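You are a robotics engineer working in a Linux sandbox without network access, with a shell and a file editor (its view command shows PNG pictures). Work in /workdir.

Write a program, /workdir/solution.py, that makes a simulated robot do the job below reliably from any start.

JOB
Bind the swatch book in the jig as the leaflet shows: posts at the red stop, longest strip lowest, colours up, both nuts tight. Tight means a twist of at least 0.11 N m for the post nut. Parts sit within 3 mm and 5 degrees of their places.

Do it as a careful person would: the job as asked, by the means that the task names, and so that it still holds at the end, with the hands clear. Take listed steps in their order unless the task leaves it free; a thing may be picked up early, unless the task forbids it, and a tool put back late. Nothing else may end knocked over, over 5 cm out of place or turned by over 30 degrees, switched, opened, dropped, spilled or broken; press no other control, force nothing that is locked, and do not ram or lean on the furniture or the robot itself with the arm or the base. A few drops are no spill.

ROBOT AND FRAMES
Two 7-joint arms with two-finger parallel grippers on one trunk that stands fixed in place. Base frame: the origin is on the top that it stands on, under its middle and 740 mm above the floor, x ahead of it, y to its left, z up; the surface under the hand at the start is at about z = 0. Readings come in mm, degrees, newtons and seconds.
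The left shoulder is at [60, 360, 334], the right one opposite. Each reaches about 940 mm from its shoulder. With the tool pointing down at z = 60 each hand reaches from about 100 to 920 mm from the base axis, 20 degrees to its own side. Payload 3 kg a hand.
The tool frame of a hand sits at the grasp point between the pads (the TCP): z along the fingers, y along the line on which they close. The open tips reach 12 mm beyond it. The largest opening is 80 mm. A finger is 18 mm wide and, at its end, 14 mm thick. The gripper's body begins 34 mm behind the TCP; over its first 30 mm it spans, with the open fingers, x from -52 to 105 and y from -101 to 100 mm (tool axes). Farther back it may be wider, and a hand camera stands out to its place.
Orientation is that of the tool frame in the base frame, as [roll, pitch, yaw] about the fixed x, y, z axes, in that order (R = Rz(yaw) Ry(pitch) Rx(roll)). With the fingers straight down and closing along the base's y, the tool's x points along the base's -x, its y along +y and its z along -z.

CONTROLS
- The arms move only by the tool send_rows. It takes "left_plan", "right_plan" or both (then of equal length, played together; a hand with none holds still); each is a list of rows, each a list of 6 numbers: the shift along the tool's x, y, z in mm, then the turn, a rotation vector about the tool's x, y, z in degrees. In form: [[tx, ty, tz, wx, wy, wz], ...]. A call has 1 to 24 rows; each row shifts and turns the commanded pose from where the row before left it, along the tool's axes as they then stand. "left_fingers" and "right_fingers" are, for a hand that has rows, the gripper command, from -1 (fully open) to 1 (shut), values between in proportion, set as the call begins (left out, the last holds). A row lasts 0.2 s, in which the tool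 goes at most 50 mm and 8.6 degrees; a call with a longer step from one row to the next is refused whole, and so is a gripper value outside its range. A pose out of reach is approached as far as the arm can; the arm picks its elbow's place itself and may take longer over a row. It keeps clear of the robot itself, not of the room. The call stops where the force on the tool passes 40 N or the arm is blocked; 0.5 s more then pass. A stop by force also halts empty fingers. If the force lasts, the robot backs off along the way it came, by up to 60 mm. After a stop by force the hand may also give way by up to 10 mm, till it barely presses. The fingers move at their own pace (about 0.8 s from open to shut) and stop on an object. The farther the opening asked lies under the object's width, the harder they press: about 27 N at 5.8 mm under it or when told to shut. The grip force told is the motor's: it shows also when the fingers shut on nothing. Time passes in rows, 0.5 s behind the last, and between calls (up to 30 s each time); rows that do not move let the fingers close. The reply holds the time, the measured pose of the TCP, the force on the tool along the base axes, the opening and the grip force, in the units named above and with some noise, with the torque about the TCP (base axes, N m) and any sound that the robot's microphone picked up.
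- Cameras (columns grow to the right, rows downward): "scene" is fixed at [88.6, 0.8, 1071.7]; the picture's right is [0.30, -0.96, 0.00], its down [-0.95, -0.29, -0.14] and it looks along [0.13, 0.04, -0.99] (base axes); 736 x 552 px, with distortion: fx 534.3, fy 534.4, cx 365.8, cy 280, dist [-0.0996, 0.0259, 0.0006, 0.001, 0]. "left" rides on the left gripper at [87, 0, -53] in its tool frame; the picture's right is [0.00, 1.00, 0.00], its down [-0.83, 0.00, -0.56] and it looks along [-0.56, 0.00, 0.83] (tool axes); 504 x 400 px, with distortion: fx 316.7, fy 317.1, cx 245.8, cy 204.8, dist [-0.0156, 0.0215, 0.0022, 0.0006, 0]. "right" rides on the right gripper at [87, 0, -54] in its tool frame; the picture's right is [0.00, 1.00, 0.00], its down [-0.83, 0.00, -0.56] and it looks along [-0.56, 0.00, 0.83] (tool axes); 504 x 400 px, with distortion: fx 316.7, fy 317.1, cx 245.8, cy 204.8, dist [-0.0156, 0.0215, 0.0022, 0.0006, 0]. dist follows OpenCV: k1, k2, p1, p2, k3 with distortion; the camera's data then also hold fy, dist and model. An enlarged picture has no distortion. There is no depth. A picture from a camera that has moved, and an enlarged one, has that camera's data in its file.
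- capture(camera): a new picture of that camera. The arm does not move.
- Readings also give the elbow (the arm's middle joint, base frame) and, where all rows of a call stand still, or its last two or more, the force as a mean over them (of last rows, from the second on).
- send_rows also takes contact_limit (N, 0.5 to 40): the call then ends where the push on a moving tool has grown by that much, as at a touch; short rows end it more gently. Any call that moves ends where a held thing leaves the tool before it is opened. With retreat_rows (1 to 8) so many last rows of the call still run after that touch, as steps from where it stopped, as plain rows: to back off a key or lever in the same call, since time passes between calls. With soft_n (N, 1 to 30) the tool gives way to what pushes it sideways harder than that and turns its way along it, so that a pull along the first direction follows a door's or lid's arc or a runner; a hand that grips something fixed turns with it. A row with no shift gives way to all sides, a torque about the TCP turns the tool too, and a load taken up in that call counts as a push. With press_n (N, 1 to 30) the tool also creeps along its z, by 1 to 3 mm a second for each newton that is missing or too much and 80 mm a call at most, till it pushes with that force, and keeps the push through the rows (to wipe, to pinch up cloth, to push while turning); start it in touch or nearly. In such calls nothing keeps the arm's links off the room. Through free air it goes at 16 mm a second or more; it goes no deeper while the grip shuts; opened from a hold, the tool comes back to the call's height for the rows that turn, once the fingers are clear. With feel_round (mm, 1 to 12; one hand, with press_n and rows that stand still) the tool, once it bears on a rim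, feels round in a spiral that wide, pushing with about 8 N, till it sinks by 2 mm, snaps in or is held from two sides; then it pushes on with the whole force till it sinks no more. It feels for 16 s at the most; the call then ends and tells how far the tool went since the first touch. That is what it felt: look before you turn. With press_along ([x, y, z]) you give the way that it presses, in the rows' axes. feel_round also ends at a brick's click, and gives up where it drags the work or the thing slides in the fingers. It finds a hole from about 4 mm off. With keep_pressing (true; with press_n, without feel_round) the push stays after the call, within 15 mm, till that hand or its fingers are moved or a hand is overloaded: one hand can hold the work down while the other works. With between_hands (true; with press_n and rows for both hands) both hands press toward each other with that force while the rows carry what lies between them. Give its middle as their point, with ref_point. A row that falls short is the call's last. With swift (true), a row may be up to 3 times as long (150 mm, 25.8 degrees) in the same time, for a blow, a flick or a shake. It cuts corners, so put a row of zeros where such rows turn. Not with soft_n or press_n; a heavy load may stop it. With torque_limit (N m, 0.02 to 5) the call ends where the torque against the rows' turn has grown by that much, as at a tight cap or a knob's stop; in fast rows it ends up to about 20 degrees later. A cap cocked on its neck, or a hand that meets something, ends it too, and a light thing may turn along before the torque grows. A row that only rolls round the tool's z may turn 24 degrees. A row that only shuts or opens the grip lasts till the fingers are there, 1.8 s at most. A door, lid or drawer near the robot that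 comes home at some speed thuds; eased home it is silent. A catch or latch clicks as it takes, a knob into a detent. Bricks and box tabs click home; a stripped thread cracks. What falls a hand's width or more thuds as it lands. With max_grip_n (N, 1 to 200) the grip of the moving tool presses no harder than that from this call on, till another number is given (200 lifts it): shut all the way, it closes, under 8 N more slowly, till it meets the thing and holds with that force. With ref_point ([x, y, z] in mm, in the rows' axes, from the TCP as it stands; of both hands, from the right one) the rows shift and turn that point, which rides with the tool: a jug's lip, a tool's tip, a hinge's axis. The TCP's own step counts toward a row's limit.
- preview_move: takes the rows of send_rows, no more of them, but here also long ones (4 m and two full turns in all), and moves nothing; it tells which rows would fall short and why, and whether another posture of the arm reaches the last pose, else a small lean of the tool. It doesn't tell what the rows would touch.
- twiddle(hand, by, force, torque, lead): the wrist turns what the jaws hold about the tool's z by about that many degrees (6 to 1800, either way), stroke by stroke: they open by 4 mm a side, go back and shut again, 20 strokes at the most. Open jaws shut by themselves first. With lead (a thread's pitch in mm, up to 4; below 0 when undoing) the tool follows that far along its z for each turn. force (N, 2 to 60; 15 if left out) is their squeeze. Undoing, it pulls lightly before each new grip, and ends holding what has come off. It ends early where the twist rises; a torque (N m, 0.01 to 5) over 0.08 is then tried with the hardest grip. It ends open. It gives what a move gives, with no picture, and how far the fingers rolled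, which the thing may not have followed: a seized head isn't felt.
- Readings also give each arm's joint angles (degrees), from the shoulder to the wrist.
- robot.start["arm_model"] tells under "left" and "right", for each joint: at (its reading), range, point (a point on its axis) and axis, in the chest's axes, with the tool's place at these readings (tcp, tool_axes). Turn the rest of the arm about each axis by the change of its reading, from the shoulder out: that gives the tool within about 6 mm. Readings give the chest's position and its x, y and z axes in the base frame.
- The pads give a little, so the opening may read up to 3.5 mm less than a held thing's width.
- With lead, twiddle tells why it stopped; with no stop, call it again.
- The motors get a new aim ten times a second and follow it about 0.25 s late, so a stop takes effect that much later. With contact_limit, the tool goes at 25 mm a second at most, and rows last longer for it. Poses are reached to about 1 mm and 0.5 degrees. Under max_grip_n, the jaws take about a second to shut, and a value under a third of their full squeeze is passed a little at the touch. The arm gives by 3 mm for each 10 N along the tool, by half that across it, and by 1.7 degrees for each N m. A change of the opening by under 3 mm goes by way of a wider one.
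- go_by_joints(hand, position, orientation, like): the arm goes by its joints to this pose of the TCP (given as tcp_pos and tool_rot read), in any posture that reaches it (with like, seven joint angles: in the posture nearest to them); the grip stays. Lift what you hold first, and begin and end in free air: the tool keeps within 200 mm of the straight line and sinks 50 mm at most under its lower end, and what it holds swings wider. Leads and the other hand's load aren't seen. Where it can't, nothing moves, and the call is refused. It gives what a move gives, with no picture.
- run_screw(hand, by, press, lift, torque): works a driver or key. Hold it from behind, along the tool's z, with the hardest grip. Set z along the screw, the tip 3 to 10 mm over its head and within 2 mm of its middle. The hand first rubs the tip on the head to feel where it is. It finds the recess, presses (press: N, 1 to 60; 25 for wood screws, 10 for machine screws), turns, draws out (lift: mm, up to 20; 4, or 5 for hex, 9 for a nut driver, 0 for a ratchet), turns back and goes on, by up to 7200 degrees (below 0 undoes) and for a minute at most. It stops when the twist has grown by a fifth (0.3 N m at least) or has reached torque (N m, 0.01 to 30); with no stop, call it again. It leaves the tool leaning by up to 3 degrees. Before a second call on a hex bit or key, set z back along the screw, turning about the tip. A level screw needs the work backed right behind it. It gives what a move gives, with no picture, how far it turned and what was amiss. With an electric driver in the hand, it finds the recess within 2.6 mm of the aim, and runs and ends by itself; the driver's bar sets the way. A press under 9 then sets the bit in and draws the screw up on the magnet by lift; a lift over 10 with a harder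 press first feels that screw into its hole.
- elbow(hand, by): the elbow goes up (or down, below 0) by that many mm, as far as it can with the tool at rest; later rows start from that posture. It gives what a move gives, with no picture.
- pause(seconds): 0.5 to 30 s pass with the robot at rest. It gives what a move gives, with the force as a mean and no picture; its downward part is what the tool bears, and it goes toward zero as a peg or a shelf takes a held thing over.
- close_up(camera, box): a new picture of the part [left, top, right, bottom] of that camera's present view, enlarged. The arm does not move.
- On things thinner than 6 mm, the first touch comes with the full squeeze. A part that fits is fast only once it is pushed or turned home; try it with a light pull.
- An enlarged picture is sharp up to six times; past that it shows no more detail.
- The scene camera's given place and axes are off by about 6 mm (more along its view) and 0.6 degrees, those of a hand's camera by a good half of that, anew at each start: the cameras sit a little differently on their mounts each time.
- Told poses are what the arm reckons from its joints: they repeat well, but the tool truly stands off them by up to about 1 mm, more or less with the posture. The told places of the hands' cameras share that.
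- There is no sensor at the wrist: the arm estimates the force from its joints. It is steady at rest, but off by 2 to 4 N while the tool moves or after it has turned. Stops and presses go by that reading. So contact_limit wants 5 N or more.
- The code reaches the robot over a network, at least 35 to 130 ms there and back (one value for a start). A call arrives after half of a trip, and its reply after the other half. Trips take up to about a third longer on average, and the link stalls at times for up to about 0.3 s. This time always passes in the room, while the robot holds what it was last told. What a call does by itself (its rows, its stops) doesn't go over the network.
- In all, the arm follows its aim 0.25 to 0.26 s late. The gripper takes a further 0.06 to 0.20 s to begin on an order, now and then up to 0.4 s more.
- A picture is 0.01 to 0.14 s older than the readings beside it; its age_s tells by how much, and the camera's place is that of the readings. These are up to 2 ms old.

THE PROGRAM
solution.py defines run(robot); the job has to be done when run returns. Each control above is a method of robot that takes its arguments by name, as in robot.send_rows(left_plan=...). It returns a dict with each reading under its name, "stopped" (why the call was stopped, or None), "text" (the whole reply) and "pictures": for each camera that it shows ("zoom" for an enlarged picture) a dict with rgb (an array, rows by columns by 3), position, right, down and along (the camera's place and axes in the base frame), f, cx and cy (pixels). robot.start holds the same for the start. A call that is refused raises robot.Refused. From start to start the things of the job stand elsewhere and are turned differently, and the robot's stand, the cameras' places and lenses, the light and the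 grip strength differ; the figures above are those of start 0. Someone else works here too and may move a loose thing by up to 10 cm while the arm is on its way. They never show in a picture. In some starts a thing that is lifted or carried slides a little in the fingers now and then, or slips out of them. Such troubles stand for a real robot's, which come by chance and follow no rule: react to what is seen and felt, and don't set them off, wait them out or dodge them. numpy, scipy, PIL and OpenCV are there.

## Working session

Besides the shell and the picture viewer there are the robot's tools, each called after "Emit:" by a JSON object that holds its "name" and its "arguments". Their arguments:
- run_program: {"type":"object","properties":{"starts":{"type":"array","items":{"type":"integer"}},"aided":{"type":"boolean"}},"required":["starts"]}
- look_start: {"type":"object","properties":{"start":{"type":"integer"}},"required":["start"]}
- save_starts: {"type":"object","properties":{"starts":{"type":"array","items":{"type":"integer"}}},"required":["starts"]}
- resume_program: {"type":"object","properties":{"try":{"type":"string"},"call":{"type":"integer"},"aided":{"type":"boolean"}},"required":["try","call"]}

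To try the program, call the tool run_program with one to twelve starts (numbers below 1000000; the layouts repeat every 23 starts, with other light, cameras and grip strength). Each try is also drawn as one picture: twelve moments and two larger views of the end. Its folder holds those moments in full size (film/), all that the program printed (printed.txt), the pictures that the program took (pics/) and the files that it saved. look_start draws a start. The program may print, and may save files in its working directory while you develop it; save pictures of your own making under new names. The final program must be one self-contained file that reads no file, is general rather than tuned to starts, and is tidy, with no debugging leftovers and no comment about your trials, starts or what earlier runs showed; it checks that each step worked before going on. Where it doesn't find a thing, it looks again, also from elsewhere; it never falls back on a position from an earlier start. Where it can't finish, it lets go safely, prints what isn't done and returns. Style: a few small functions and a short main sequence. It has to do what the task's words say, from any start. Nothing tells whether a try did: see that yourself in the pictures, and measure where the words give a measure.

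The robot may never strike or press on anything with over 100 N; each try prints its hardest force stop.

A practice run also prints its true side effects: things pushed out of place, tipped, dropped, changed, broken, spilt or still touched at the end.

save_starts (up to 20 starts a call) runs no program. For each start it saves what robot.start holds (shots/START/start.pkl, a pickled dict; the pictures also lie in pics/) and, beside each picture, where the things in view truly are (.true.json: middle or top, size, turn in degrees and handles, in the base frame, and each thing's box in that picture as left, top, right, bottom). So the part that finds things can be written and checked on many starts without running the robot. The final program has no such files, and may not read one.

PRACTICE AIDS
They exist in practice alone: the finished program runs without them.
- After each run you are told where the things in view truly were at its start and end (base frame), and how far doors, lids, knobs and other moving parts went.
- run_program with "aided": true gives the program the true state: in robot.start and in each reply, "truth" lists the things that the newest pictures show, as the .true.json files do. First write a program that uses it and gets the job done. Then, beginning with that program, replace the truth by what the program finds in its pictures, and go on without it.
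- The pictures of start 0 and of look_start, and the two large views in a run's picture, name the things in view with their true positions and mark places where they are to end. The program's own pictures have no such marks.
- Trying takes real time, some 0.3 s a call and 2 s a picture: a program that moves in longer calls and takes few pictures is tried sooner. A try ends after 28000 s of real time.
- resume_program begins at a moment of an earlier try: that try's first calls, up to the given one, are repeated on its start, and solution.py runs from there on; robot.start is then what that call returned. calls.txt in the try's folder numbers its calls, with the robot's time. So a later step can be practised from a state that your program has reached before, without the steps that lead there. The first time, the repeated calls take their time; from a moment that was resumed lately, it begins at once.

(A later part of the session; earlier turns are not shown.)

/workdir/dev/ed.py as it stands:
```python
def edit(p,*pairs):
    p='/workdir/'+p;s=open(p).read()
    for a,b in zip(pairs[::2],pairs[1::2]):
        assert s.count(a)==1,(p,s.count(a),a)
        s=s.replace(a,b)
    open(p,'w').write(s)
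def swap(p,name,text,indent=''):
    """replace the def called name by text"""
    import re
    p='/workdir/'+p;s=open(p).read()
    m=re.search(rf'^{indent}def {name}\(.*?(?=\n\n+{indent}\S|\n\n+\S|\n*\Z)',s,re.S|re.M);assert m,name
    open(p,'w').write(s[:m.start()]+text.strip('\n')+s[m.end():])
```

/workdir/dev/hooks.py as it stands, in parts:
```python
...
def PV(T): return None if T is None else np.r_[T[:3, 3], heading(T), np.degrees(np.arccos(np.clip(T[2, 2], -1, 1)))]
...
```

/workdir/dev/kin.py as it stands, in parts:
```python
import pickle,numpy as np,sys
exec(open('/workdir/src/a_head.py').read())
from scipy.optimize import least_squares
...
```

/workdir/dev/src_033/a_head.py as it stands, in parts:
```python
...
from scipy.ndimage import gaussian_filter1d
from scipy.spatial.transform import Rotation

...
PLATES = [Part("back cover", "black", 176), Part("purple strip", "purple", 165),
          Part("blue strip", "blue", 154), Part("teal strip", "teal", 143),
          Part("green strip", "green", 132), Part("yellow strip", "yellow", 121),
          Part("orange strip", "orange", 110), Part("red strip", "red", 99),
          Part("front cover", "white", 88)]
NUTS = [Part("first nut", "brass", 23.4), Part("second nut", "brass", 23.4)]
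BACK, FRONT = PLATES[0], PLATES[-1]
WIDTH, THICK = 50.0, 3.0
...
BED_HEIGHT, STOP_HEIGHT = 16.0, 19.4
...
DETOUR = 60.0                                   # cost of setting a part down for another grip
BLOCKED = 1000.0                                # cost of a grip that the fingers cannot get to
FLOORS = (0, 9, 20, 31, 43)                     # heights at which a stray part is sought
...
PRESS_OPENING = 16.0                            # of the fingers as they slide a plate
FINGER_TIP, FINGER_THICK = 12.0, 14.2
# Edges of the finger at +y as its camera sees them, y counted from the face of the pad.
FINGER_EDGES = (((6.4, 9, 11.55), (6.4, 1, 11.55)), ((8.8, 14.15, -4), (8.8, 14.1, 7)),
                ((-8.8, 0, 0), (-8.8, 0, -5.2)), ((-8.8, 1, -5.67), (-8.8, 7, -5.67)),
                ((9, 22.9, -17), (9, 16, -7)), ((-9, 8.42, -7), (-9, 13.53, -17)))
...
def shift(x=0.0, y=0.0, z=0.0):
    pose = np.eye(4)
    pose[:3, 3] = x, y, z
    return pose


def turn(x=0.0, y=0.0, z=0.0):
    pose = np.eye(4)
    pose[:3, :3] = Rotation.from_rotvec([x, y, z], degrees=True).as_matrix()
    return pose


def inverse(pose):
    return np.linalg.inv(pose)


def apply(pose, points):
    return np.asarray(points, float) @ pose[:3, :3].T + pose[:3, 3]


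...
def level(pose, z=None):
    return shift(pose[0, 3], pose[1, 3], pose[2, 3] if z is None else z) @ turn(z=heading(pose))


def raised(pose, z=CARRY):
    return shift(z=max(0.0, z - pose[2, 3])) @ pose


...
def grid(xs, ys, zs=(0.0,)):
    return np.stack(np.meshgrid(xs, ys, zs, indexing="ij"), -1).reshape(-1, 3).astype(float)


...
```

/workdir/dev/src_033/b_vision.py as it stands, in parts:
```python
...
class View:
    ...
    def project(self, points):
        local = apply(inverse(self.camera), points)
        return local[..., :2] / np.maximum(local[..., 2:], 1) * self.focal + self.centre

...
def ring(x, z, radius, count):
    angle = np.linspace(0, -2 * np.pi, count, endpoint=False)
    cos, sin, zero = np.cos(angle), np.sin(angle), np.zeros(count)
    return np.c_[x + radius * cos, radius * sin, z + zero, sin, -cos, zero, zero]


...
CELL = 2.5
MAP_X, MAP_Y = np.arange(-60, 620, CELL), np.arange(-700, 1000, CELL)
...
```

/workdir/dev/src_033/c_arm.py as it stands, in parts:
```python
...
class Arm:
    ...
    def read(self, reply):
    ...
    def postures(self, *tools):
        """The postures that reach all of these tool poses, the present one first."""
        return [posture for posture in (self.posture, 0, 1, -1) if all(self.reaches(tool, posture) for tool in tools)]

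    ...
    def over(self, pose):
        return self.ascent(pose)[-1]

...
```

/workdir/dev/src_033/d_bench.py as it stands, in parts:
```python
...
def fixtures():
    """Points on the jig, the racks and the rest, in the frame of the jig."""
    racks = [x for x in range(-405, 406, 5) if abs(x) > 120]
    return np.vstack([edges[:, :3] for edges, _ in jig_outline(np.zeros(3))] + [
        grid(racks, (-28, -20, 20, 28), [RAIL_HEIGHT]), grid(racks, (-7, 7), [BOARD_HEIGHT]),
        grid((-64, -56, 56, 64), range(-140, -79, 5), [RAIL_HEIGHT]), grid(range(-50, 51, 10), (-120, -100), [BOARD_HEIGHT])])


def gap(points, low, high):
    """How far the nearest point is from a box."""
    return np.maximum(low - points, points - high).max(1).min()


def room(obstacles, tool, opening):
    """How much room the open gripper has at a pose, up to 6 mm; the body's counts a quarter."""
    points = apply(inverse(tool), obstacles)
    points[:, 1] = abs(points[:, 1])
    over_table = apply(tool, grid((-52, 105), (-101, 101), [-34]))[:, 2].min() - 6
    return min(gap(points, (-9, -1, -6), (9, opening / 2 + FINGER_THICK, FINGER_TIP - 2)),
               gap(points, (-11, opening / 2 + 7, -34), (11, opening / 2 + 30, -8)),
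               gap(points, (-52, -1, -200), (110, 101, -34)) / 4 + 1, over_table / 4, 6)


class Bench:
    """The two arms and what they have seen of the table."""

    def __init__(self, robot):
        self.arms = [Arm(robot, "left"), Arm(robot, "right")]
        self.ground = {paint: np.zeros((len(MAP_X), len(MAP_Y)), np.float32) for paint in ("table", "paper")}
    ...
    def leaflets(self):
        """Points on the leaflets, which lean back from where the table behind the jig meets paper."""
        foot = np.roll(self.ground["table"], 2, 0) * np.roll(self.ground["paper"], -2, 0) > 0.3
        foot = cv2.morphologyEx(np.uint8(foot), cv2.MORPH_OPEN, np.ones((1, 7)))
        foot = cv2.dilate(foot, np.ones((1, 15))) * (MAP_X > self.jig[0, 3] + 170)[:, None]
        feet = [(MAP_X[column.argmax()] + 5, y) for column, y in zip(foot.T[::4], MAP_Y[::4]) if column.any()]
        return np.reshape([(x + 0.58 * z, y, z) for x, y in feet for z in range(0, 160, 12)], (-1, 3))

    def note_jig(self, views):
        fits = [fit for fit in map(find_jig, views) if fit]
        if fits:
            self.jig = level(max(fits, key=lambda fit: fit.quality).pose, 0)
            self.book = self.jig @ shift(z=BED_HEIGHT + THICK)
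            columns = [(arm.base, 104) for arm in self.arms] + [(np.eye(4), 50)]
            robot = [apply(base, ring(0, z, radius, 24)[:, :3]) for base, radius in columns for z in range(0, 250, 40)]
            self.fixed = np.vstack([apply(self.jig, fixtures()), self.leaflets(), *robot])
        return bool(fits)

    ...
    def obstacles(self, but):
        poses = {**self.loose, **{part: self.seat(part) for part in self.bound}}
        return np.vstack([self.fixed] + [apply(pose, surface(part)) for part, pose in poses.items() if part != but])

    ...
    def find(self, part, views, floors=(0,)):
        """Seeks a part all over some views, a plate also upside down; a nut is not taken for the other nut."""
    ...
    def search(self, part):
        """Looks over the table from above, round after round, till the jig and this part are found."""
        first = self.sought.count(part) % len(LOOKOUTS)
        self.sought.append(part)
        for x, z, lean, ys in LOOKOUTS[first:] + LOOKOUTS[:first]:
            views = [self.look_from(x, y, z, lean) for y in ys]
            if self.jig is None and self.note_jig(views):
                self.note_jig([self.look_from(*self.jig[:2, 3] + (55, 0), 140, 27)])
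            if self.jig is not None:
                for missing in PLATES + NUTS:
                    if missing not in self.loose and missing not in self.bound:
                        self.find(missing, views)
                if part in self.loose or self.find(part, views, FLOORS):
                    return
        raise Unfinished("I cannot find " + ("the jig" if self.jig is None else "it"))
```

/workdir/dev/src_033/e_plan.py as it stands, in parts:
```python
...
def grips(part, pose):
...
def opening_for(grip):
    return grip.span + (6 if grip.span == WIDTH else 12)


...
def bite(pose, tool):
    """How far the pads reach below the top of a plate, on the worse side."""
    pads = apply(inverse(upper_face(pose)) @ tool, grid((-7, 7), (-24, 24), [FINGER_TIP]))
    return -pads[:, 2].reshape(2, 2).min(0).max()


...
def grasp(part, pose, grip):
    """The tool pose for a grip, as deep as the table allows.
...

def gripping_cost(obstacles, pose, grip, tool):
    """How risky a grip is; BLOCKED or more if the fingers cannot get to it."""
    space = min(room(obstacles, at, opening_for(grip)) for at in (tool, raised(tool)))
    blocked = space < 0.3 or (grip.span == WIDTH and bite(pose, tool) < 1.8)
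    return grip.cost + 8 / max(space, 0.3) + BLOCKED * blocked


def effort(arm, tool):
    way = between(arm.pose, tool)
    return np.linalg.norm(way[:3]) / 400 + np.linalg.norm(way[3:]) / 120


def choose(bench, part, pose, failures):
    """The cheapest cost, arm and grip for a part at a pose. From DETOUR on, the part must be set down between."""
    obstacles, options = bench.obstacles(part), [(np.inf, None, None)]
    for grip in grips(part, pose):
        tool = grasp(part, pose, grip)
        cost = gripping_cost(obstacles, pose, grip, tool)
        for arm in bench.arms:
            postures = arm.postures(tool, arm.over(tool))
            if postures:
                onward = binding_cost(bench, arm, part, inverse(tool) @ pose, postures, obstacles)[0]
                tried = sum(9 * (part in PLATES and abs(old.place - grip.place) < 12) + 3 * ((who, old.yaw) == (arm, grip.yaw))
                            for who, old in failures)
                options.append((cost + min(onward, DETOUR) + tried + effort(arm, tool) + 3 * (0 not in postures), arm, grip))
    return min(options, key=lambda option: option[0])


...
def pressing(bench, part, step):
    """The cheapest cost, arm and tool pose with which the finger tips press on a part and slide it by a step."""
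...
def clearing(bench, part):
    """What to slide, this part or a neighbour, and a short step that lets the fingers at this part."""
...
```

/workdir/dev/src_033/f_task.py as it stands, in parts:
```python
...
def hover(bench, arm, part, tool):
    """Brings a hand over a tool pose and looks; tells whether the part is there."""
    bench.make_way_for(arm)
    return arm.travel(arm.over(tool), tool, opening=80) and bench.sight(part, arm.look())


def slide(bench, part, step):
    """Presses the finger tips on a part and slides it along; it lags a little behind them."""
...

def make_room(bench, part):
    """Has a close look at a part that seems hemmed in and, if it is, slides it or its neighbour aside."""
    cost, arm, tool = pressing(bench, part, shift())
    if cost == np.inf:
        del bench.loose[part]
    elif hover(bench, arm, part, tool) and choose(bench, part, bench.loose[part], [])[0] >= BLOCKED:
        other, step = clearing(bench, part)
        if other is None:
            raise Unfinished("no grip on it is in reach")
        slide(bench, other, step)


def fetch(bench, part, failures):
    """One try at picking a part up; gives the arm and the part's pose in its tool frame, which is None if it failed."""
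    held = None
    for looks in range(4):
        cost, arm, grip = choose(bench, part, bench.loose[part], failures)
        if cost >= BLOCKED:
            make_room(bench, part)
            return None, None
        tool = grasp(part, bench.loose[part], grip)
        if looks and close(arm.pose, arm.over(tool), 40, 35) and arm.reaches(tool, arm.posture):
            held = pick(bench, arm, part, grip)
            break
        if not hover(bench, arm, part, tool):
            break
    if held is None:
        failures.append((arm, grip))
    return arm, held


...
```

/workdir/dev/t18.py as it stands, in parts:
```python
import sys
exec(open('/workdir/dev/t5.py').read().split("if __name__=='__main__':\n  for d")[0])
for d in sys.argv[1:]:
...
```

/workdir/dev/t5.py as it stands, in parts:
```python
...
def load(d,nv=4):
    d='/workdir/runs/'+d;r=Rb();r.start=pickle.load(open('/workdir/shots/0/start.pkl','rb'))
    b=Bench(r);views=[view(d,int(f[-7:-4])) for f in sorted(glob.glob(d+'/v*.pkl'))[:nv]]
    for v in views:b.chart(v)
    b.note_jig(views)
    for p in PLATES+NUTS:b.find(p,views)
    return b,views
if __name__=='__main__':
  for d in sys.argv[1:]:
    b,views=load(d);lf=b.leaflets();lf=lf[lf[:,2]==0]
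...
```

View /tmp/a.png

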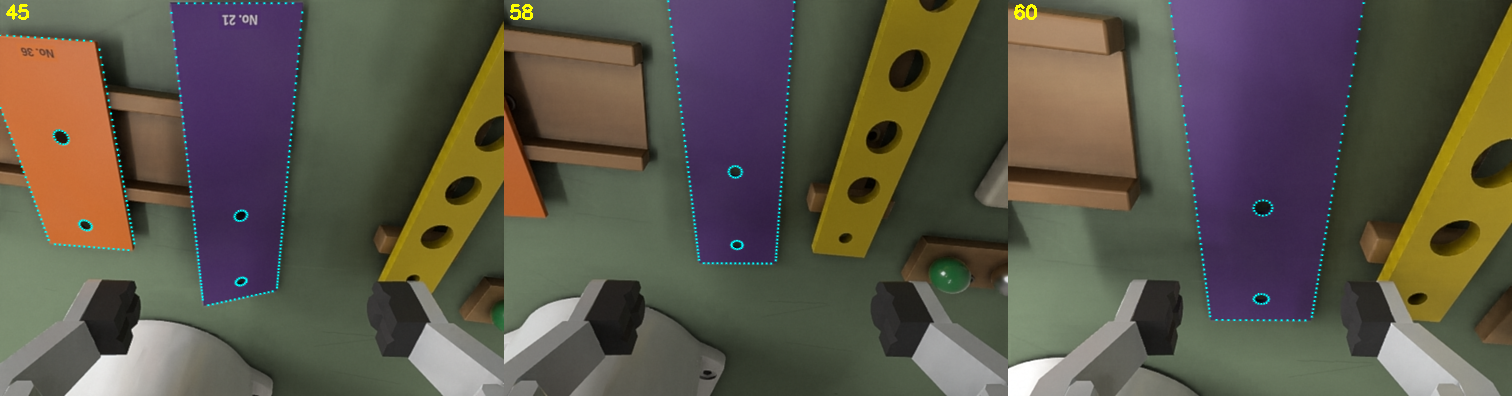

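```bash
cd /workdir && cat > /tmp/e.py <<'E'
exec(open('/workdir/dev/ed.py').read())
edit('src/a_head.py','from scipy.spatial.transform','from scipy.spatial import KDTree\nfrom scipy.spatial.transform')
swap('src/d_bench.py','room','''
def room(obstacles, tool, opening):
    """How much room the open gripper has at a pose, up to 6 mm.

    The body's counts a quarter, and that in the nooks between the hand and its camera only just counts.
    """
    points = apply(inverse(tool), obstacles)
    points[:, 1] = abs(points[:, 1])
    body = gap(points, (-52, -1, -200), (110, 101, -34)) / 4 + 1
    if body < 0.4 and all(gap(points, *box) > 0 for box in GRIPPER):
        body = 0.4
    over_table = apply(tool, grid((-52, 105), (-101, 101), [-34]))[:, 2].min() - 6
    return min(gap(points, (-9, -1, -6), (9, opening / 2 + FINGER_THICK, FINGER_TIP - 2)),
               gap(points, (-11, opening / 2 + 7, -34), (11, opening / 2 + 30, -8)), body, over_table / 4, 6)
''')
edit('src/a_head.py','''FINGER_TIP, FINGER_THICK = 12.0, 14.2
''','''FINGER_TIP, FINGER_THICK = 12.0, 14.2
# Boxes round the hand, its camera and the wrist, on the side of +y.
GRIPPER = (((-27, -1, -200), (27, 104, -34)), ((-54, -1, -200), (110, 20, -36)), ((-50, -1, -200), (70, 75, -100)))
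''')
swap('src/d_bench.py','note_jig','''
    def strangers(self, known):
        """Points round whatever else covers the table: it is taken to be low, but far back as tall as a can."""
        covered = cv2.morphologyEx(np.uint8(self.ground["table"] < 0.3), cv2.MORPH_OPEN, np.ones((3, 7)))
        rims = grid(MAP_X, MAP_Y)[(covered > cv2.erode(covered, None)).ravel()][::3]
        rims = rims[KDTree(known[:, :2]).query(rims[:, :2])[0] > 24]
        far = rims[rims[:, 0] > self.jig[0, 3] + 300]
        return np.vstack([rims + (0, 0, 18)] + [far + (0, 0, z) for z in (45, 70, 95)])

    def note_fixed(self):
        """Gathers points on all that is not to be moved."""
        columns = [(arm.base, 104) for arm in self.arms] + [(np.eye(4), 50)]
        robot = [apply(base, ring(0, z, radius, 24)[:, :3]) for base, radius in columns for z in range(0, 250, 40)]
        self.fixed = np.vstack([apply(self.jig, fixtures()), self.leaflets(), *robot])
        self.fixed = np.r_[self.fixed, self.strangers(self.obstacles(None))]

    def note_jig(self, views):
        fits = [fit for fit in map(find_jig, views) if fit]
        if fits:
            self.jig = level(max(fits, key=lambda fit: fit.quality).pose, 0)
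            self.book = self.jig @ shift(z=BED_HEIGHT + THICK)
        return bool(fits)
''','    ')
edit('src/d_bench.py','''                if part in self.loose or self.find(part, views, FLOORS):
                    return
''','''                if part in self.loose or self.find(part, views, FLOORS):
                    return self.note_fixed()
''')
edit('src/e_plan.py','''                tried = sum(9 * (part in PLATES and abs(old.place - grip.place) < 12) + 3 * ((who, old.yaw) == (arm, grip.yaw))
                            for who, old in failures)
                options.append((cost + min(onward, DETOUR) + tried + effort(arm, tool) + 3 * (0 not in postures), arm, grip))
''','''                tried = sum(2.5 * is_alike(old, grip) + ((who, old.yaw) == (arm, grip.yaw)) for who, old in failures)
                awkward = effort(arm, tool) + 3 * (0 not in postures)
                options.append((cost + min(onward, DETOUR) + min(tried, 10) * tried + awkward, arm, grip))
''','''def choose(''','''def is_alike(first, second):
    """Whether two grips put the fingers in much the same place."""
    return abs(first.place - second.place) < 12 and (first.yaw - second.yaw) % 180 == 0


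def choose(''')
edit('dev/t5.py','    for p in PLATES+NUTS:b.find(p,views)\n','    for p in PLATES+NUTS:b.find(p,views[:4])\n    b.note_fixed()\n')
E
python /tmp/e.py; cat > dev/t21.py <<'E'
exec(open('/workdir/dev/t5.py').read().split("if __name__=='__main__':\n  for")[0])
from multiprocessing import Pool
def one(d):
    b,views=load(d,4)
    im=np.dstack([b.ground['table']*0,b.ground['table'],b.ground['table']*0])*110
    for x,y,z in b.obstacles(None)[np.argsort(b.obstacles(None)[:,2])]:
        if z<16 or z in (18,95):
            i,j=int((x-MAP_X[0])/CELL),int((y-MAP_Y[0])/CELL)
            if 0<=i<len(MAP_X) and 0<=j<len(MAP_Y): im[i:i+1+(z>17),j:j+1+(z>17)]=(255,80,0) if z<16 else (0,0,255) if z==18 else (0,255,255)
    im=np.ascontiguousarray(np.uint8(im[::-1,::-1]));cv2.putText(im,d,(2,14),0,.5,(255,255,255))
    s=d+' %d'%len(b.fixed)
    for p in PLATES+NUTS:
        if p not in b.loose:s+=' | missing';continue
        c,a,g=choose(b,p,b.loose[p],[]);s+=' | %s %.0f %s'%(p.name[:3],c,g and '%s%d,%d'%(a.side[0],g.place,g.yaw))
        del b.loose[p];b.bound.append(p)
    return im,s
cv2.setNumThreads(0)
with Pool(4) as P: R=P.map(one,sys.argv[1:])
for _,s in R:print(s)
ims=[r[0] for r in R];ims+=[ims[0]*0]*(-len(ims)%3)
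cv2.imwrite('/tmp/a.png',np.vstack([np.hstack(ims[i:i+3]) for i in range(0,len(ims),3)]))
E
nproc; time python dev/t21.py 033_start{35,38,39,40,18,19} 022_start{13,14} 021_start{11,2,23,29,4,7} 020_start{1,10,3,5}
```

```text
2
033_start35 3750 | bac 7 l42,90 | pur 15 l82,180 | blu 14 l53,180 | tea 16 l79,180 | gre 16 l58,180 | yel 11 l52,0 | ora 16 l55,180 | red 18 l81,180 | fro 12 l36,0 | fir 12 l11,0 | sec 74 r11,180
033_start38 4017 | bac 26 l42,90 | pur 67 l34,180 | blu 14 l53,180 | tea 15 l79,180 | gre 19 l26,180 | yel 18 l52,180 | ora 17 l55,180 | red 15 l49,180 | fro 1092 l60,180 | fir 12 l11,0 | sec 15 l11,60
033_start39 3709 | bac 1 l42,90 | pur 16 l82,180 | blu 75 l45,180 | tea 18 l79,0 | gre 12 l26,180 | yel 10 l52,0 | ora 16 l47,180 | red 24 l49,0 | fro 21 l52,0 | fir 12 l11,0 | sec 12 l11,0
033_start40 3897 | bac 5 l42,90 | pur 14 l82,180 | blu 28 l29,180 | tea 10 l79,180 | gre 19 l58,180 | yel 18 l52,180 | ora 17 l55,180 | red 16 l49,180 | fro 32 l52,180 | fir 6 l11,0 | sec 6 l11,0
033_start18 3753 | bac 6 l42,-90 | pur 14 l82,180 | blu 18 l29,180 | tea 15 l79,0 | gre 15 l26,180 | yel 25 l28,0 | ora 15 l55,180 | red 24 l57,0 | fro 12 l44,0 | fir 12 l11,0 | sec 12 l11,0
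033_start19 3768 | bac -2 l42,-90 | pur 73 r50,0 | blu 73 l21,0 | tea 15 l31,0 | gre 17 l26,0 | yel 17 r52,0 | ora 16 r55,0 | red 13 r49,0 | fro 14 r44,0 | fir 3 r11,0 | sec 3 r11,0
022_start13 3530 | bac -2 l42,90 | pur 71 r34,0 | blu 14 l37,0 | tea 15 l31,0 | gre 18 l26,0 | yel 16 r52,0 | ora 18 r55,0 | red 7 r33,0 | fro 9 l52,180 | fir 3 r11,0 | sec 3 r11,0
022_start14 4147 | bac 9 l42,90 | pur 16 l82,0 | blu 15 l53,180 | tea 11 l79,180 | gre 18 l58,180 | yel 17 l52,180 | ora 18 l55,180 | red 13 l49,180 | fro 23 l44,180 | fir 13 l11,30 | sec 6 l11,0
021_start11 3486 | bac 5 l42,90 | pur 68 r66,0 | blu 25 l29,0 | tea 15 l31,0 | gre 17 l26,0 | yel 25 r52,0 | ora 15 r55,0 | red 14 r49,0 | fro 9 l44,180 | fir 3 r11,0 | sec 3 r11,0
021_start2 3745 | bac 10 l42,90 | pur 14 l82,180 | blu 19 l29,180 | tea 15 l55,0 | gre 17 l58,180 | yel 13 l52,0 | ora 15 l55,180 | red 16 l49,0 | fro 15 l44,0 | fir 6 l11,0 | sec 12 l11,0
021_start23 3197 | bac -2 r42,-90 | pur 17 r42,0 | blu 62 l93,180 | tea 97 r127,180 | gre 17 l26,0 | yel 15 r52,0 | ora 15 r55,0 | red 12 r49,0 | fro 14 r44,0 | fir 3 r11,0 | sec 4 r11,30
021_start29 3710 | bac 57 l42,-90 | pur 14 l82,180 | blu 9 l45,180 | tea 15 l79,0 | gre 16 l26,180 | yel 18 l52,180 | ora 14 l55,180 | red 22 l49,0 | fro 13 l28,0 | fir 12 l11,0 | sec 12 l11,0
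021_start4 3846 | bac 7 l72,0 | pur 65 l50,180 | blu 16 l85,180 | tea 18 l79,0 | gre 16 l58,180 | yel 30 l52,180 | ora 14 l55,180 | red 18 l49,0 | fro 12 l44,0 | fir 12 l11,0 | sec 12 l11,0
021_start7 3694 | bac 5 l42,90 | pur 16 l82,0 | blu 9 l53,180 | tea 76 l63,180 | gre 16 l58,180 | yel 30 l52,180 | ora 17 l55,180 | red 22 l57,0 | fro 13 l44,0 | fir 12 l11,0 | sec 6 l11,30
020_start1 3940 | bac -2 l42,-90 | pur 19 r50,0 | blu 72 l69,0 | tea 30 l47,0 | gre 17 l26,0 | yel 27 r52,0 | ora 16 r55,0 | red 27 r57,0 | fro 16 r52,0 | fir 3 r11,0 | sec 3 r11,0
020_start10 3848 | bac -2 r42,90 | pur 16 r82,0 | blu 18 l85,0 | tea 11 l79,180 | gre 17 l26,0 | yel 22 l52,180 | ora 19 r55,0 | red 18 r89,0 | fro 5 r44,0 | fir 3 r11,30 | sec 3 r11,0
020_start3 4061 | bac 7 l42,90 | pur 63 r74,180 | blu 67 l37,180 | tea 10 l31,180 | gre 18 l26,180 | yel 1040 l84,0 | ora 14 l55,180 | red 18 l49,180 | fro 12 l44,180 | fir 6 l11,0 | sec 12 l11,0
020_start5 3533 | bac -2 l42,-90 | pur 5 r82,0 | blu 5 l85,180 | tea 15 l31,0 | gre 17 l26,0 | yel 68 r68,180 | ora 15 r55,0 | red 9 r49,0 | fro 15 r44,0 | fir 3 r11,0 | sec 3 r11,0
real	4m14.310s
user	7m29.176s
sys	0m4.237s
```

View /tmp/a.png

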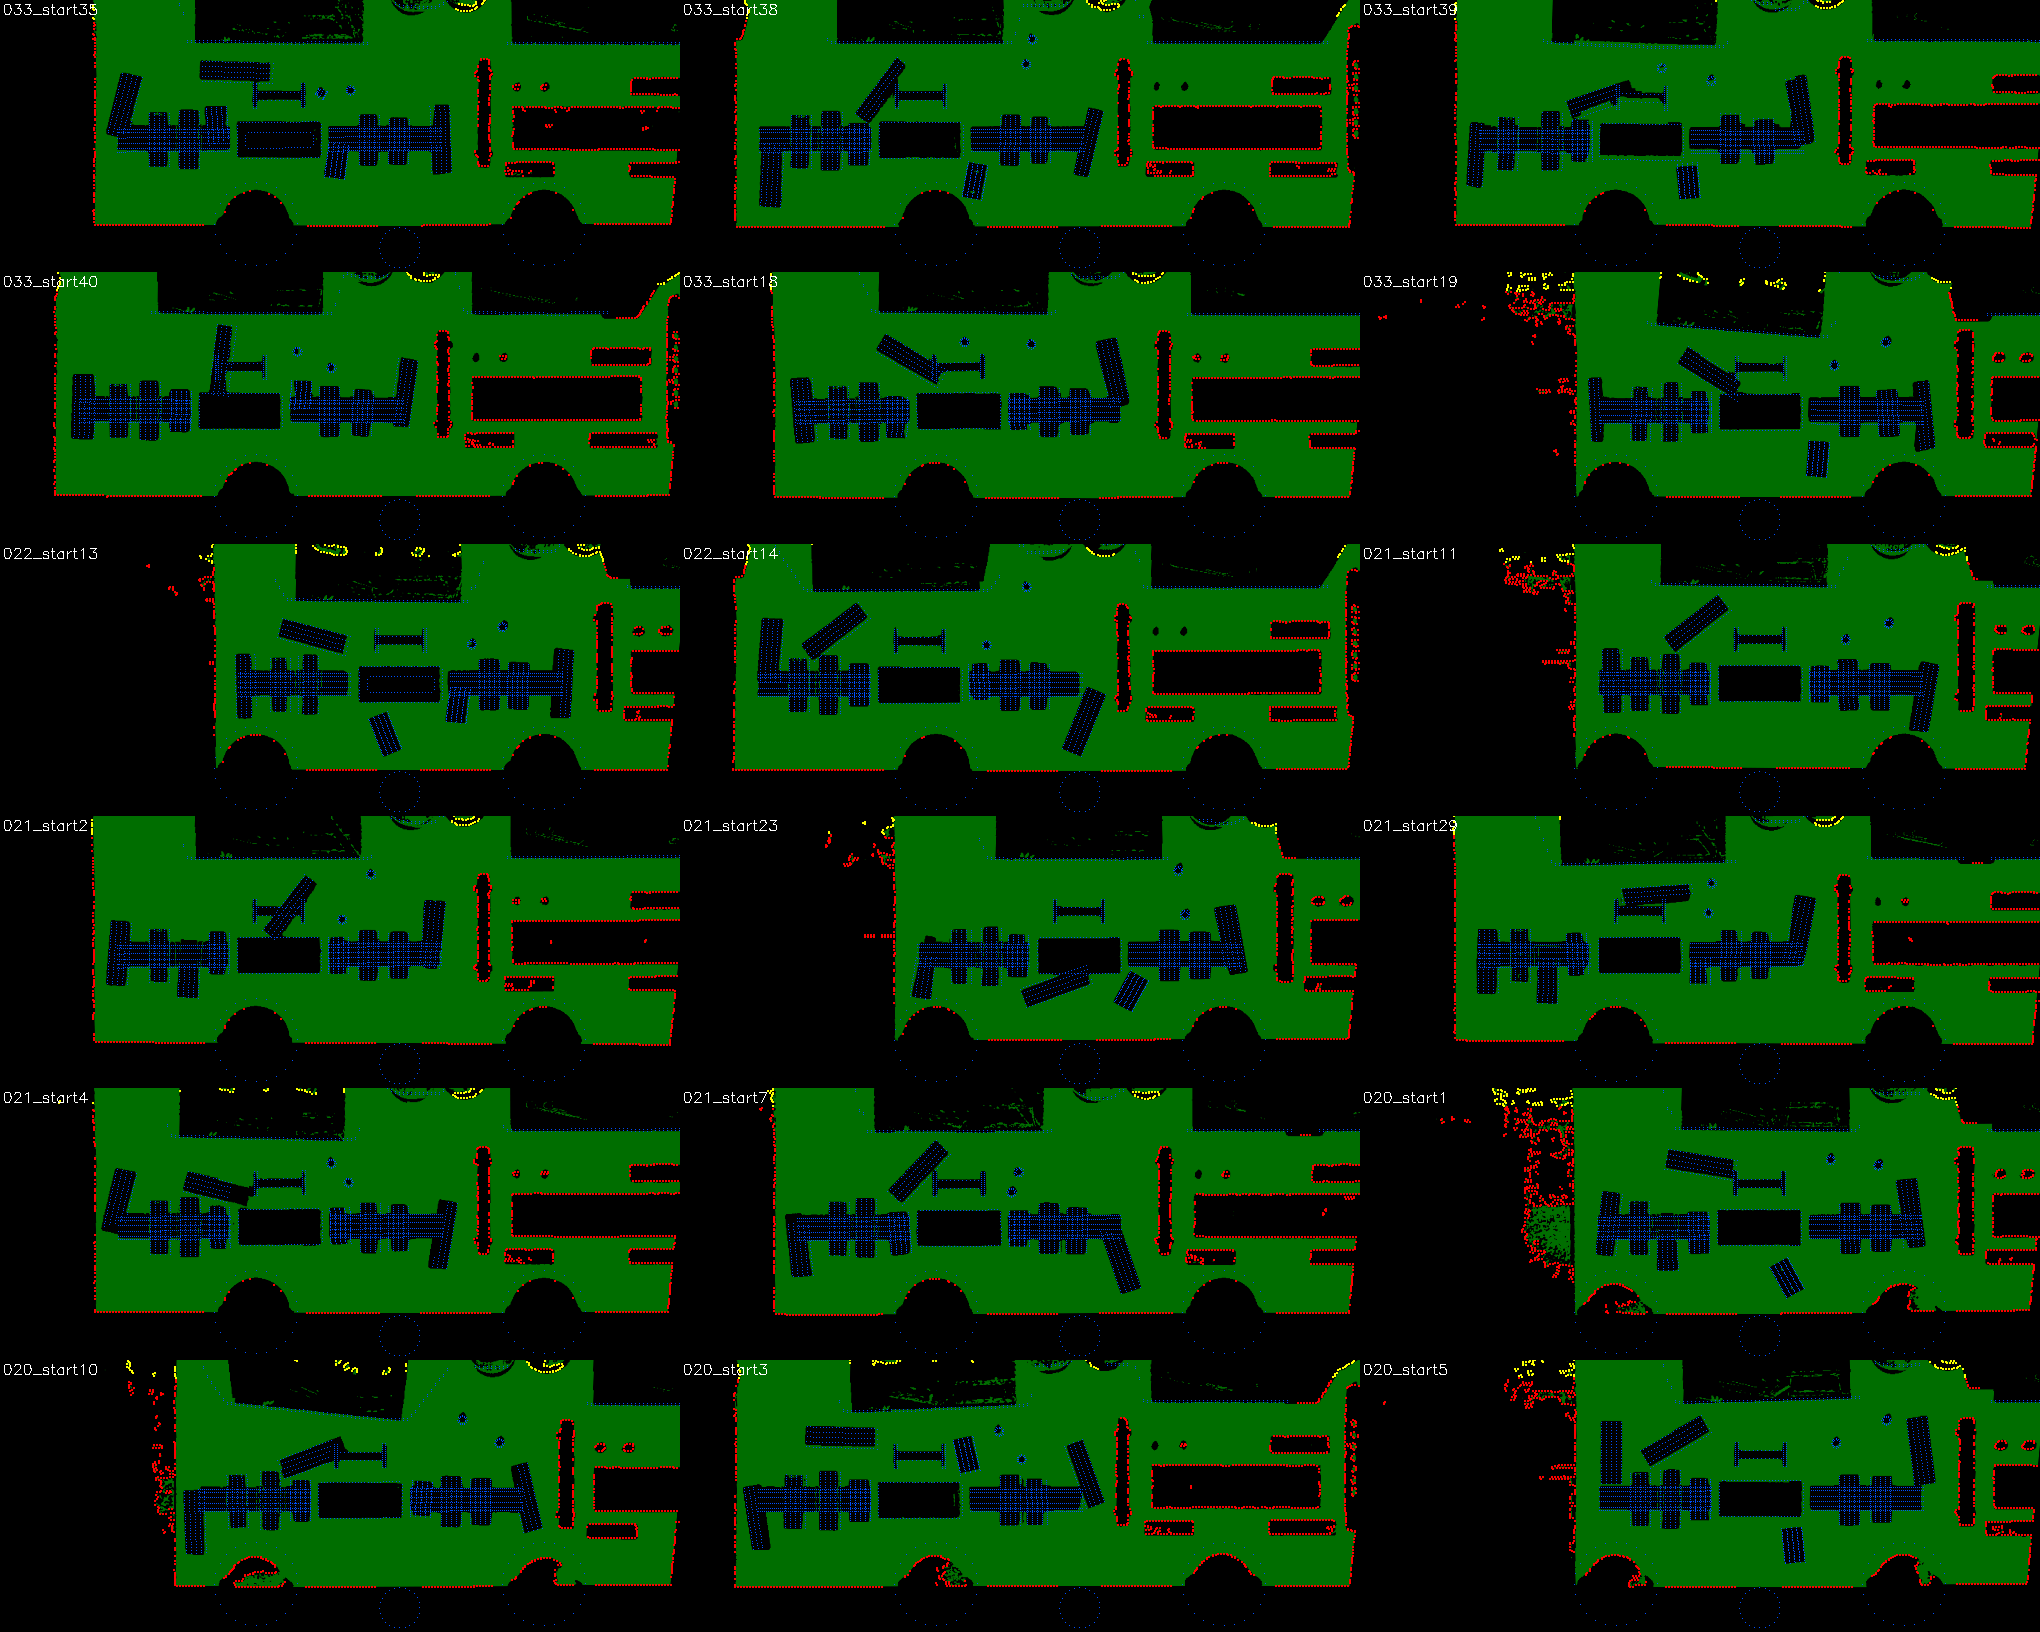

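```bash
cd /workdir && cat > /tmp/e.py <<'E'
exec(open('/workdir/dev/ed.py').read())
edit('src/d_bench.py','def strangers(self, known):','def strangers(self):','KDTree(known[:, :2])','KDTree(self.obstacles(None)[:, :2])',
'''        self.fixed = np.vstack([apply(self.jig, fixtures()), self.leaflets(), *robot])
        self.fixed = np.r_[self.fixed, self.strangers(self.obstacles(None))]
''','''        self.fixed = apply(self.jig, fixtures())
        self.fixed = np.vstack([self.fixed, self.strangers(), self.leaflets(), *robot])
''')
E
python /tmp/e.py; cat > /tmp/t.py <<'E'
exec(open('/workdir/dev/t5.py').read().split("if __name__=='__main__':\n  for")[0])
b,views=load('033_start38',5)
for p in PLATES[:-1]: b.loose.pop(p,None); b.bound.append(p)
def show(part,pose):
  obs=b.obstacles(part);print(PV(pose),choose(b,part,pose,[])[::2])
  for g in grips(part,pose):
    tool=grasp(part,pose,g)
    ps=[(a.side,set(a.postures(tool,a.over(tool)))) for a in b.arms if a.postures(tool,a.over(tool))]
    if not ps: continue
    P=apply(inverse(tool),obs);P[:,1]=abs(P[:,1]);D=[np.maximum(np.array(lo)-P,P-np.array(hi)).max(1) for lo,hi in GRIPPER]
    print([int(x) for x in g[:4]],round(gripping_cost(obs,pose,g,tool)),ps,[(round(d.min()),obs[d.argmin()].round()) for d in D], 'r',round(np.hypot(*(tool[:2,3]-(60,360)))))
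show(FRONT,b.loose[FRONT]);show(FRONT,shift(167.2,265.1,3)@turn(z=169.5))
b.loose.pop(FRONT);b.bound.append(FRONT)
show(NUTS[1],b.loose[NUTS[1]])
E
python /tmp/t.py | sed 's/array//g'
```

```text
[167.3 262.4   6.4 169.9   1.3] (np.float64(1092.4679928544172), Grip(place=np.float64(60.0), yaw=180, lean=0, depth=7, span=50.0, cost=np.float64(1.6666666666666672)))
[60, 0, 0, 7] 1028 [('left', {-1})] [(5, ([160., 333., 200.])), (-1, ([134., 286.,  80.])), (-12, ([150., 308., 160.]))] r 159
[60, 0, 0, 3] 1032 [('left', {-1})] [(5, ([160., 333., 200.])), (-1, ([134., 286.,  80.])), (-13, ([150., 308., 200.]))] r 159
[60, 180, 0, 7] 1028 [('left', {1})] [(5, ([160., 333., 200.])), (-6, ([ 87., 259., 200.])), (-31, ([150., 308., 160.]))] r 159
[60, 180, 0, 3] 1032 [('left', {1})] [(5, ([160., 333., 200.])), (-6, ([ 87., 259., 200.])), (-31, ([150., 308., 160.]))] r 159
[68, 0, 0, 7] 1029 [('left', {-1})] [(13, ([160., 333., 200.])), (4, ([134., 286., 200.])), (-5, ([160., 333., 120.]))] r 166
[68, 0, 0, 3] 1033 [('left', {-1})] [(13, ([160., 333., 200.])), (4, ([134., 286., 200.])), (-5, ([160., 333., 160.]))] r 166
[68, 180, 0, 7] 1029 [('left', {1})] [(13, ([160., 333., 200.])), (-6, ([ 87., 259., 200.])), (-24, ([150., 308., 160.]))] r 166
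[68, 180, 0, 3] 1033 [('left', {1})] [(13, ([160., 333., 200.])), (-6, ([ 87., 259., 200.])), (-24, ([150., 308., 160.]))] r 166
[76, 0, 0, 7] 1030 [('left', {-1})] [(14, ([243., 364.,  34.])), (12, ([134., 286., 200.])), (-2, ([160., 333., 200.]))] r 173
[76, 0, 0, 3] 1034 [('left', {-1})] [(18, ([243., 364.,  34.])), (12, ([134., 286., 200.])), (-2, ([160., 333., 200.]))] r 173
[76, 180, 0, 7] 1030 [('left', {1})] [(14, ([243., 364.,  34.])), (-3, ([ 87., 259., 200.])), (-16, ([150., 308., 160.]))] r 173
[76, 180, 0, 3] 1034 [('left', {1})] [(18, ([243., 364.,  34.])), (-3, ([ 87., 259., 200.])), (-16, ([150., 308., 160.]))] r 173
[167.2 265.1   3.  169.5   0. ] (np.float64(79.4274206905197), Grip(place=np.float64(76.0), yaw=0, lean=0, depth=7, span=50.0, cost=np.float64(3.266666666666667)))
[60, 0, 0, 7] 1028 [('left', {-1})] [(8, ([160., 333.,  40.])), (-1, ([134., 286.,  80.])), (-10, ([160., 333., 160.]))] r 157
[60, 0, 0, 3] 1032 [('left', {-1})] [(8, ([160., 333.,  40.])), (-1, ([134., 286.,  80.])), (-10, ([160., 333., 160.]))] r 157
[60, 180, 0, 7] 1028 [('left', {1})] [(8, ([160., 333., 200.])), (-7, ([112., 270.,  80.])), (-29, ([150., 308., 160.]))] r 157
[60, 180, 0, 3] 1032 [('left', {1})] [(8, ([160., 333., 200.])), (-7, ([112., 270.,  80.])), (-29, ([150., 308., 160.]))] r 157
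[68, 0, 0, 7] 1029 [('left', {-1})] [(11, ([243., 364.,  34.])), (7, ([134., 286.,  80.])), (-7, ([160., 333., 120.]))] r 164
[68, 0, 0, 3] 1033 [('left', {-1})] [(12, ([243., 364.,  34.])), (7, ([134., 286.,  80.])), (-7, ([160., 333., 120.]))] r 164
[68, 180, 0, 7] 1029 [('left', {1})] [(11, ([243., 364.,  34.])), (-7, ([112., 270.,  80.])), (-21, ([150., 308., 160.]))] r 164
[68, 180, 0, 3] 1033 [('left', {1})] [(12, ([243., 364.,  34.])), (-7, ([112., 270.,  80.])), (-21, ([150., 308., 160.]))] r 164
[76, 0, 0, 7] 14 [('left', {-1})] [(11, ([256., 364.,  34.])), (15, ([134., 286.,  40.])), (1, ([160., 333., 120.]))] r 171
[76, 0, 0, 3] 18 [('left', {-1})] [(12, ([256., 364.,  34.])), (15, ([134., 286.,  40.])), (1, ([160., 333., 120.]))] r 171
[76, 180, 0, 7] 1030 [('left', {1})] [(11, ([256., 364.,  34.])), (-7, ([112., 270.,  80.])), (-13, ([150., 308., 160.]))] r 171
[76, 180, 0, 3] 1034 [('left', {1})] [(12, ([256., 364.,  34.])), (-7, ([112., 270.,  80.])), (-13, ([150., 308., 160.]))] r 171
[520.5 118.9   0.    0.    0. ] (np.float64(81.91997275294845), Grip(place=11.7, yaw=90, lean=0, depth=-5, span=23.4, cost=0))
[11, 0, 0, -5] 1027 [('left', {0}), ('right', {0})] [(-3, ([545., 170.,  60.])), (17, ([588., 150.,  36.])), (9, ([573., 170., 108.]))] r 520
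[11, 30, 0, -5] 1027 [('left', {0}), ('right', {0})] [(-4, ([585.,  52.,  70.])), (5, ([560., 160.,  48.])), (21, ([573., 170., 108.]))] r 520
[11, 60, 0, -5] 1027 [('left', {0}), ('right', {0})] [(-12, ([588.,  62.,  70.])), (2, ([545., 170.,  60.])), (20, ([573., 170., 108.]))] r 520
[11, 90, 0, -5] 20 [('right', {0})] [(4, ([623., 150.,  96.])), (4, ([545., 170.,  60.])), (1, ([594., 170., 144.]))] r 520
[11, 120, 0, -5] 1027 [('right', {0})] [(-25, ([588., 160.,  96.])), (3, ([585.,  52.,  70.])), (2, ([580., 170., 120.]))] r 520
[11, 150, 0, -5] 1027 [('left', {0}), ('right', {0})] [(-24, ([559., 180.,  84.])), (-5, ([588.,  62.,  70.])), (-1, ([580., 170., 120.]))] r 520
[11, 180, 0, -5] 1027 [('left', {0}), ('right', {0})] [(-3, ([545., 170.,  60.])), (5, ([630., 100.,  48.])), (-4, ([587., 170., 132.]))] r 520
[11, 210, 0, -5] 1027 [('left', {0}), ('right', {0})] [(-4, ([585.,  52.,  70.])), (-10, ([574., 160.,  72.])), (7, ([580., 170., 120.]))] r 520
[11, 240, 0, -5] 1027 [('left', {0}), ('right', {0})] [(-12, ([588.,  62.,  70.])), (-10, ([573., 190., 108.])), (4, ([580., 170., 120.]))] r 520
[11, 270, 0, -5] 1027 [('left', {0})] [(4, ([623., 150.,  96.])), (4, ([545., 170.,  60.])), (-9, ([587., 170., 132.]))] r 520
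[11, 300, 0, -5] 1027 [('left', {0})] [(-25, ([588., 160.,  96.])), (17, ([531., 170.,  36.])), (2, ([580., 170., 120.]))] r 520
[11, 330, 0, -5] 1027 [('left', {0}), ('right', {0})] [(-24, ([559., 180.,  84.])), (29, ([524., 170.,  24.])), (-1, ([580., 170., 120.]))] r 520
```

```bash
cd /workdir && cat > /tmp/e.py <<'E'
exec(open('/workdir/dev/ed.py').read())
edit('src/a_head.py','''# Boxes round the hand, its camera and the wrist, on the side of +y.
GRIPPER = (((-27, -1, -200), (27, 104, -34)), ((-54, -1, -200), (110, 20, -36)), ((-50, -1, -200), (70, 75, -100)))
''','')
swap('src/d_bench.py','room','''
def room(obstacles, tool, opening):
    """How much room the open gripper has at a pose, up to 6 mm.

    The body's counts a quarter, and that in the nooks between the hand and its camera only just counts.
    """
    points = apply(inverse(tool), obstacles)
    points[:, 1] = abs(points[:, 1])
    body = gap(points, (-52, -1, -200), (110, 101, -34)) / 4 + 1
    if body < 0.45:
        nook = min(gap(points, (-23, -1, -200), (23, 103, -34)), gap(points, (-53, -1, -200), (110, 19, -36)))
        body = max(body, min(0.3 + nook / 100, 0.3 + nook / 3, 0.45))
    over_table = apply(tool, grid((-52, 105), (-101, 101), [-34]))[:, 2].min() - 6
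    return min(gap(points, (-9, -1, -6), (9, opening / 2 + FINGER_THICK, FINGER_TIP - 2)),
               gap(points, (-11, opening / 2 + 7, -34), (11, opening / 2 + 30, -8)), body, over_table / 4, 6)
''')
swap('src/e_plan.py','gripping_cost','''
def gripping_cost(obstacles, pose, grip, tool):
    """How risky a grip is; BLOCKED or more if the fingers do not seem to get to it, inf if they surely do not."""
    space = min(room(obstacles, at, opening_for(grip)) for at in (tool, raised(tool)))
    lack = max(0.3 - space, 1.8 - bite(pose, tool) if grip.span == WIDTH else 0, 0)
    return np.inf if lack > 3 else grip.cost + 8 / max(space, 0.3) + BLOCKED * (lack > 0) + 30 * lack
''')
swap('src/f_task.py','make_room','''
def make_room(bench, part):
    """Looks closely at a part that seems hemmed in and, if it is, slides it or a neighbour; False if it cannot."""
    cost, arm, tool = pressing(bench, part, shift())
    if cost < np.inf and hover(bench, arm, part, tool) and choose(bench, part, bench.loose[part], [])[0] >= BLOCKED:
        other, step = clearing(bench, part)
        if other is None:
            return False
        slide(bench, other, step)
    return cost < np.inf
''')
edit('src/f_task.py','''    held = None
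    for looks in range(4):
        cost, arm, grip = choose(bench, part, bench.loose[part], failures)
        if cost >= BLOCKED:
            make_room(bench, part)
            return None, None
''','''    held, hemmed_in = None, False
    for looks in range(4):
        cost, arm, grip = choose(bench, part, bench.loose[part], failures)
        if cost >= BLOCKED and not hemmed_in:
            hemmed_in = True
            if make_room(bench, part):
                return None, None
        if arm is None:
            del bench.loose[part]
            return None, None
''')
E
python /tmp/e.py; sed -i 's/;D=\[.*$//; s/,\[(round(d.min()).*for d in D\]//; s/round(gripping_cost(obs,pose,g,tool))/np.round(gripping_cost(obs,pose,g,tool))/' /tmp/t.py; python /tmp/t.py | grep -v " inf "; dev/mkd.sh
```

```text
[167.3 262.4   6.4 169.9   1.3] (np.float64(87.34968802859308), Grip(place=np.float64(76.0), yaw=0, lean=0, depth=7, span=50.0, cost=np.float64(3.266666666666667)))
[60, 0, 0, 7] 1032.0 [('left', {-1})] r 159
[60, 0, 0, 3] 1036.0 [('left', {-1})] r 159
[60, 180, 0, 7] 1074.0 [('left', {1})] r 159
[60, 180, 0, 3] 1078.0 [('left', {1})] r 159
[68, 0, 0, 7] 25.0 [('left', {-1})] r 166
[68, 0, 0, 3] 29.0 [('left', {-1})] r 166
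[68, 180, 0, 7] 1075.0 [('left', {1})] r 166
[68, 180, 0, 3] 1079.0 [('left', {1})] r 166
[76, 0, 0, 7] 22.0 [('left', {-1})] r 173
[76, 0, 0, 3] 26.0 [('left', {-1})] r 173
[76, 180, 0, 7] 1059.0 [('left', {1})] r 173
[76, 180, 0, 3] 1063.0 [('left', {1})] r 173
[167.2 265.1   3.  169.5   0. ] (np.float64(79.4274206905197), Grip(place=np.float64(76.0), yaw=0, lean=0, depth=7, span=50.0, cost=np.float64(3.266666666666667)))
[60, 0, 0, 7] 1029.0 [('left', {-1})] r 157
[60, 0, 0, 3] 1033.0 [('left', {-1})] r 157
[60, 180, 0, 7] 1093.0 [('left', {1})] r 157
[60, 180, 0, 3] 1097.0 [('left', {1})] r 157
[68, 0, 0, 7] 24.0 [('left', {-1})] r 164
[68, 0, 0, 3] 28.0 [('left', {-1})] r 164
[68, 180, 0, 7] 1094.0 [('left', {1})] r 164
[68, 180, 0, 3] 1098.0 [('left', {1})] r 164
[76, 0, 0, 7] 14.0 [('left', {-1})] r 171
[76, 0, 0, 3] 18.0 [('left', {-1})] r 171
[76, 180, 0, 7] 1095.0 [('left', {1})] r 171
[76, 180, 0, 3] 1099.0 [('left', {1})] r 171
[520.5 118.9   0.    0.    0. ] (np.float64(33.98526984345464), Grip(place=11.7, yaw=270, lean=0, depth=-5, span=23.4, cost=0))
[11, 0, 0, -5] 26.0 [('left', {0}), ('right', {0})] r 520
[11, 30, 0, -5] 1030.0 [('left', {0}), ('right', {0})] r 520
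[11, 60, 0, -5] 1103.0 [('left', {0}), ('right', {0})] r 520
[11, 90, 0, -5] 23.0 [('right', {0})] r 520
[11, 180, 0, -5] 26.0 [('left', {0}), ('right', {0})] r 520
[11, 270, 0, -5] 23.0 [('left', {0})] r 520
```

```bash
cd /workdir && cat > /tmp/e.py <<'E'
exec(open('/workdir/dev/ed.py').read())
swap('src/d_bench.py','strangers','''
    def strangers(self):
        """Points round whatever else covers the table: it is taken to be low, but far back as tall as a can."""
        far = self.jig[0, 3] + 300
        covered = np.uint8(self.ground["table"] - self.ground["paper"] * (MAP_X > far)[:, None] < 0.3)
        covered = cv2.morphologyEx(cv2.morphologyEx(covered, cv2.MORPH_CLOSE, None), cv2.MORPH_OPEN, np.ones((3, 7)))
        rims = grid(MAP_X, MAP_Y)[(covered > cv2.erode(covered, None)).ravel()][::3]
        rims = rims[KDTree(self.obstacles(None)[:, :2]).query(rims[:, :2])[0] > 24]
        return np.vstack([rims + (0, 0, 18)] + [rims[rims[:, 0] > far] + (0, 0, z) for z in (45, 70, 95)])
''','    ')
E
python /tmp/e.py; cat >> /tmp/t.py <<'E'
v=views[2];im=np.ascontiguousarray(cv2.resize(np.uint8(np.clip(v.rgb[...,::-1],0,255)),None,fx=2.5,fy=2.5))
for p,u in zip(b.fixed,v.project(b.fixed)*2.5):
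    if p[2]>15: cv2.circle(im,tuple(u.astype(int).tolist()),2,(0,0,255) if p[2]==18 else (0,255,255) if p[2] in (45,70,95) else (255,0,0),-1)
cv2.imwrite('/tmp/a.png',im)
E
python /tmp/t.py | grep -v " inf " | tail -7; dev/mkd.sh
```

```text
[76, 0, 0, 7] 14.0 [('left', {-1})] r 171
[76, 0, 0, 3] 18.0 [('left', {-1})] r 171
[76, 180, 0, 7] 1095.0 [('left', {1})] r 171
[76, 180, 0, 3] 1099.0 [('left', {1})] r 171
[520.5 118.9   0.    0.    0. ] (np.float64(35.95836156524395), Grip(place=11.7, yaw=0, lean=0, depth=-5, span=23.4, cost=0))
[11, 0, 0, -5] 26.0 [('left', {0}), ('right', {0})] r 520
[11, 30, 0, -5] 1043.0 [('left', {0}), ('right', {0})] r 520
```

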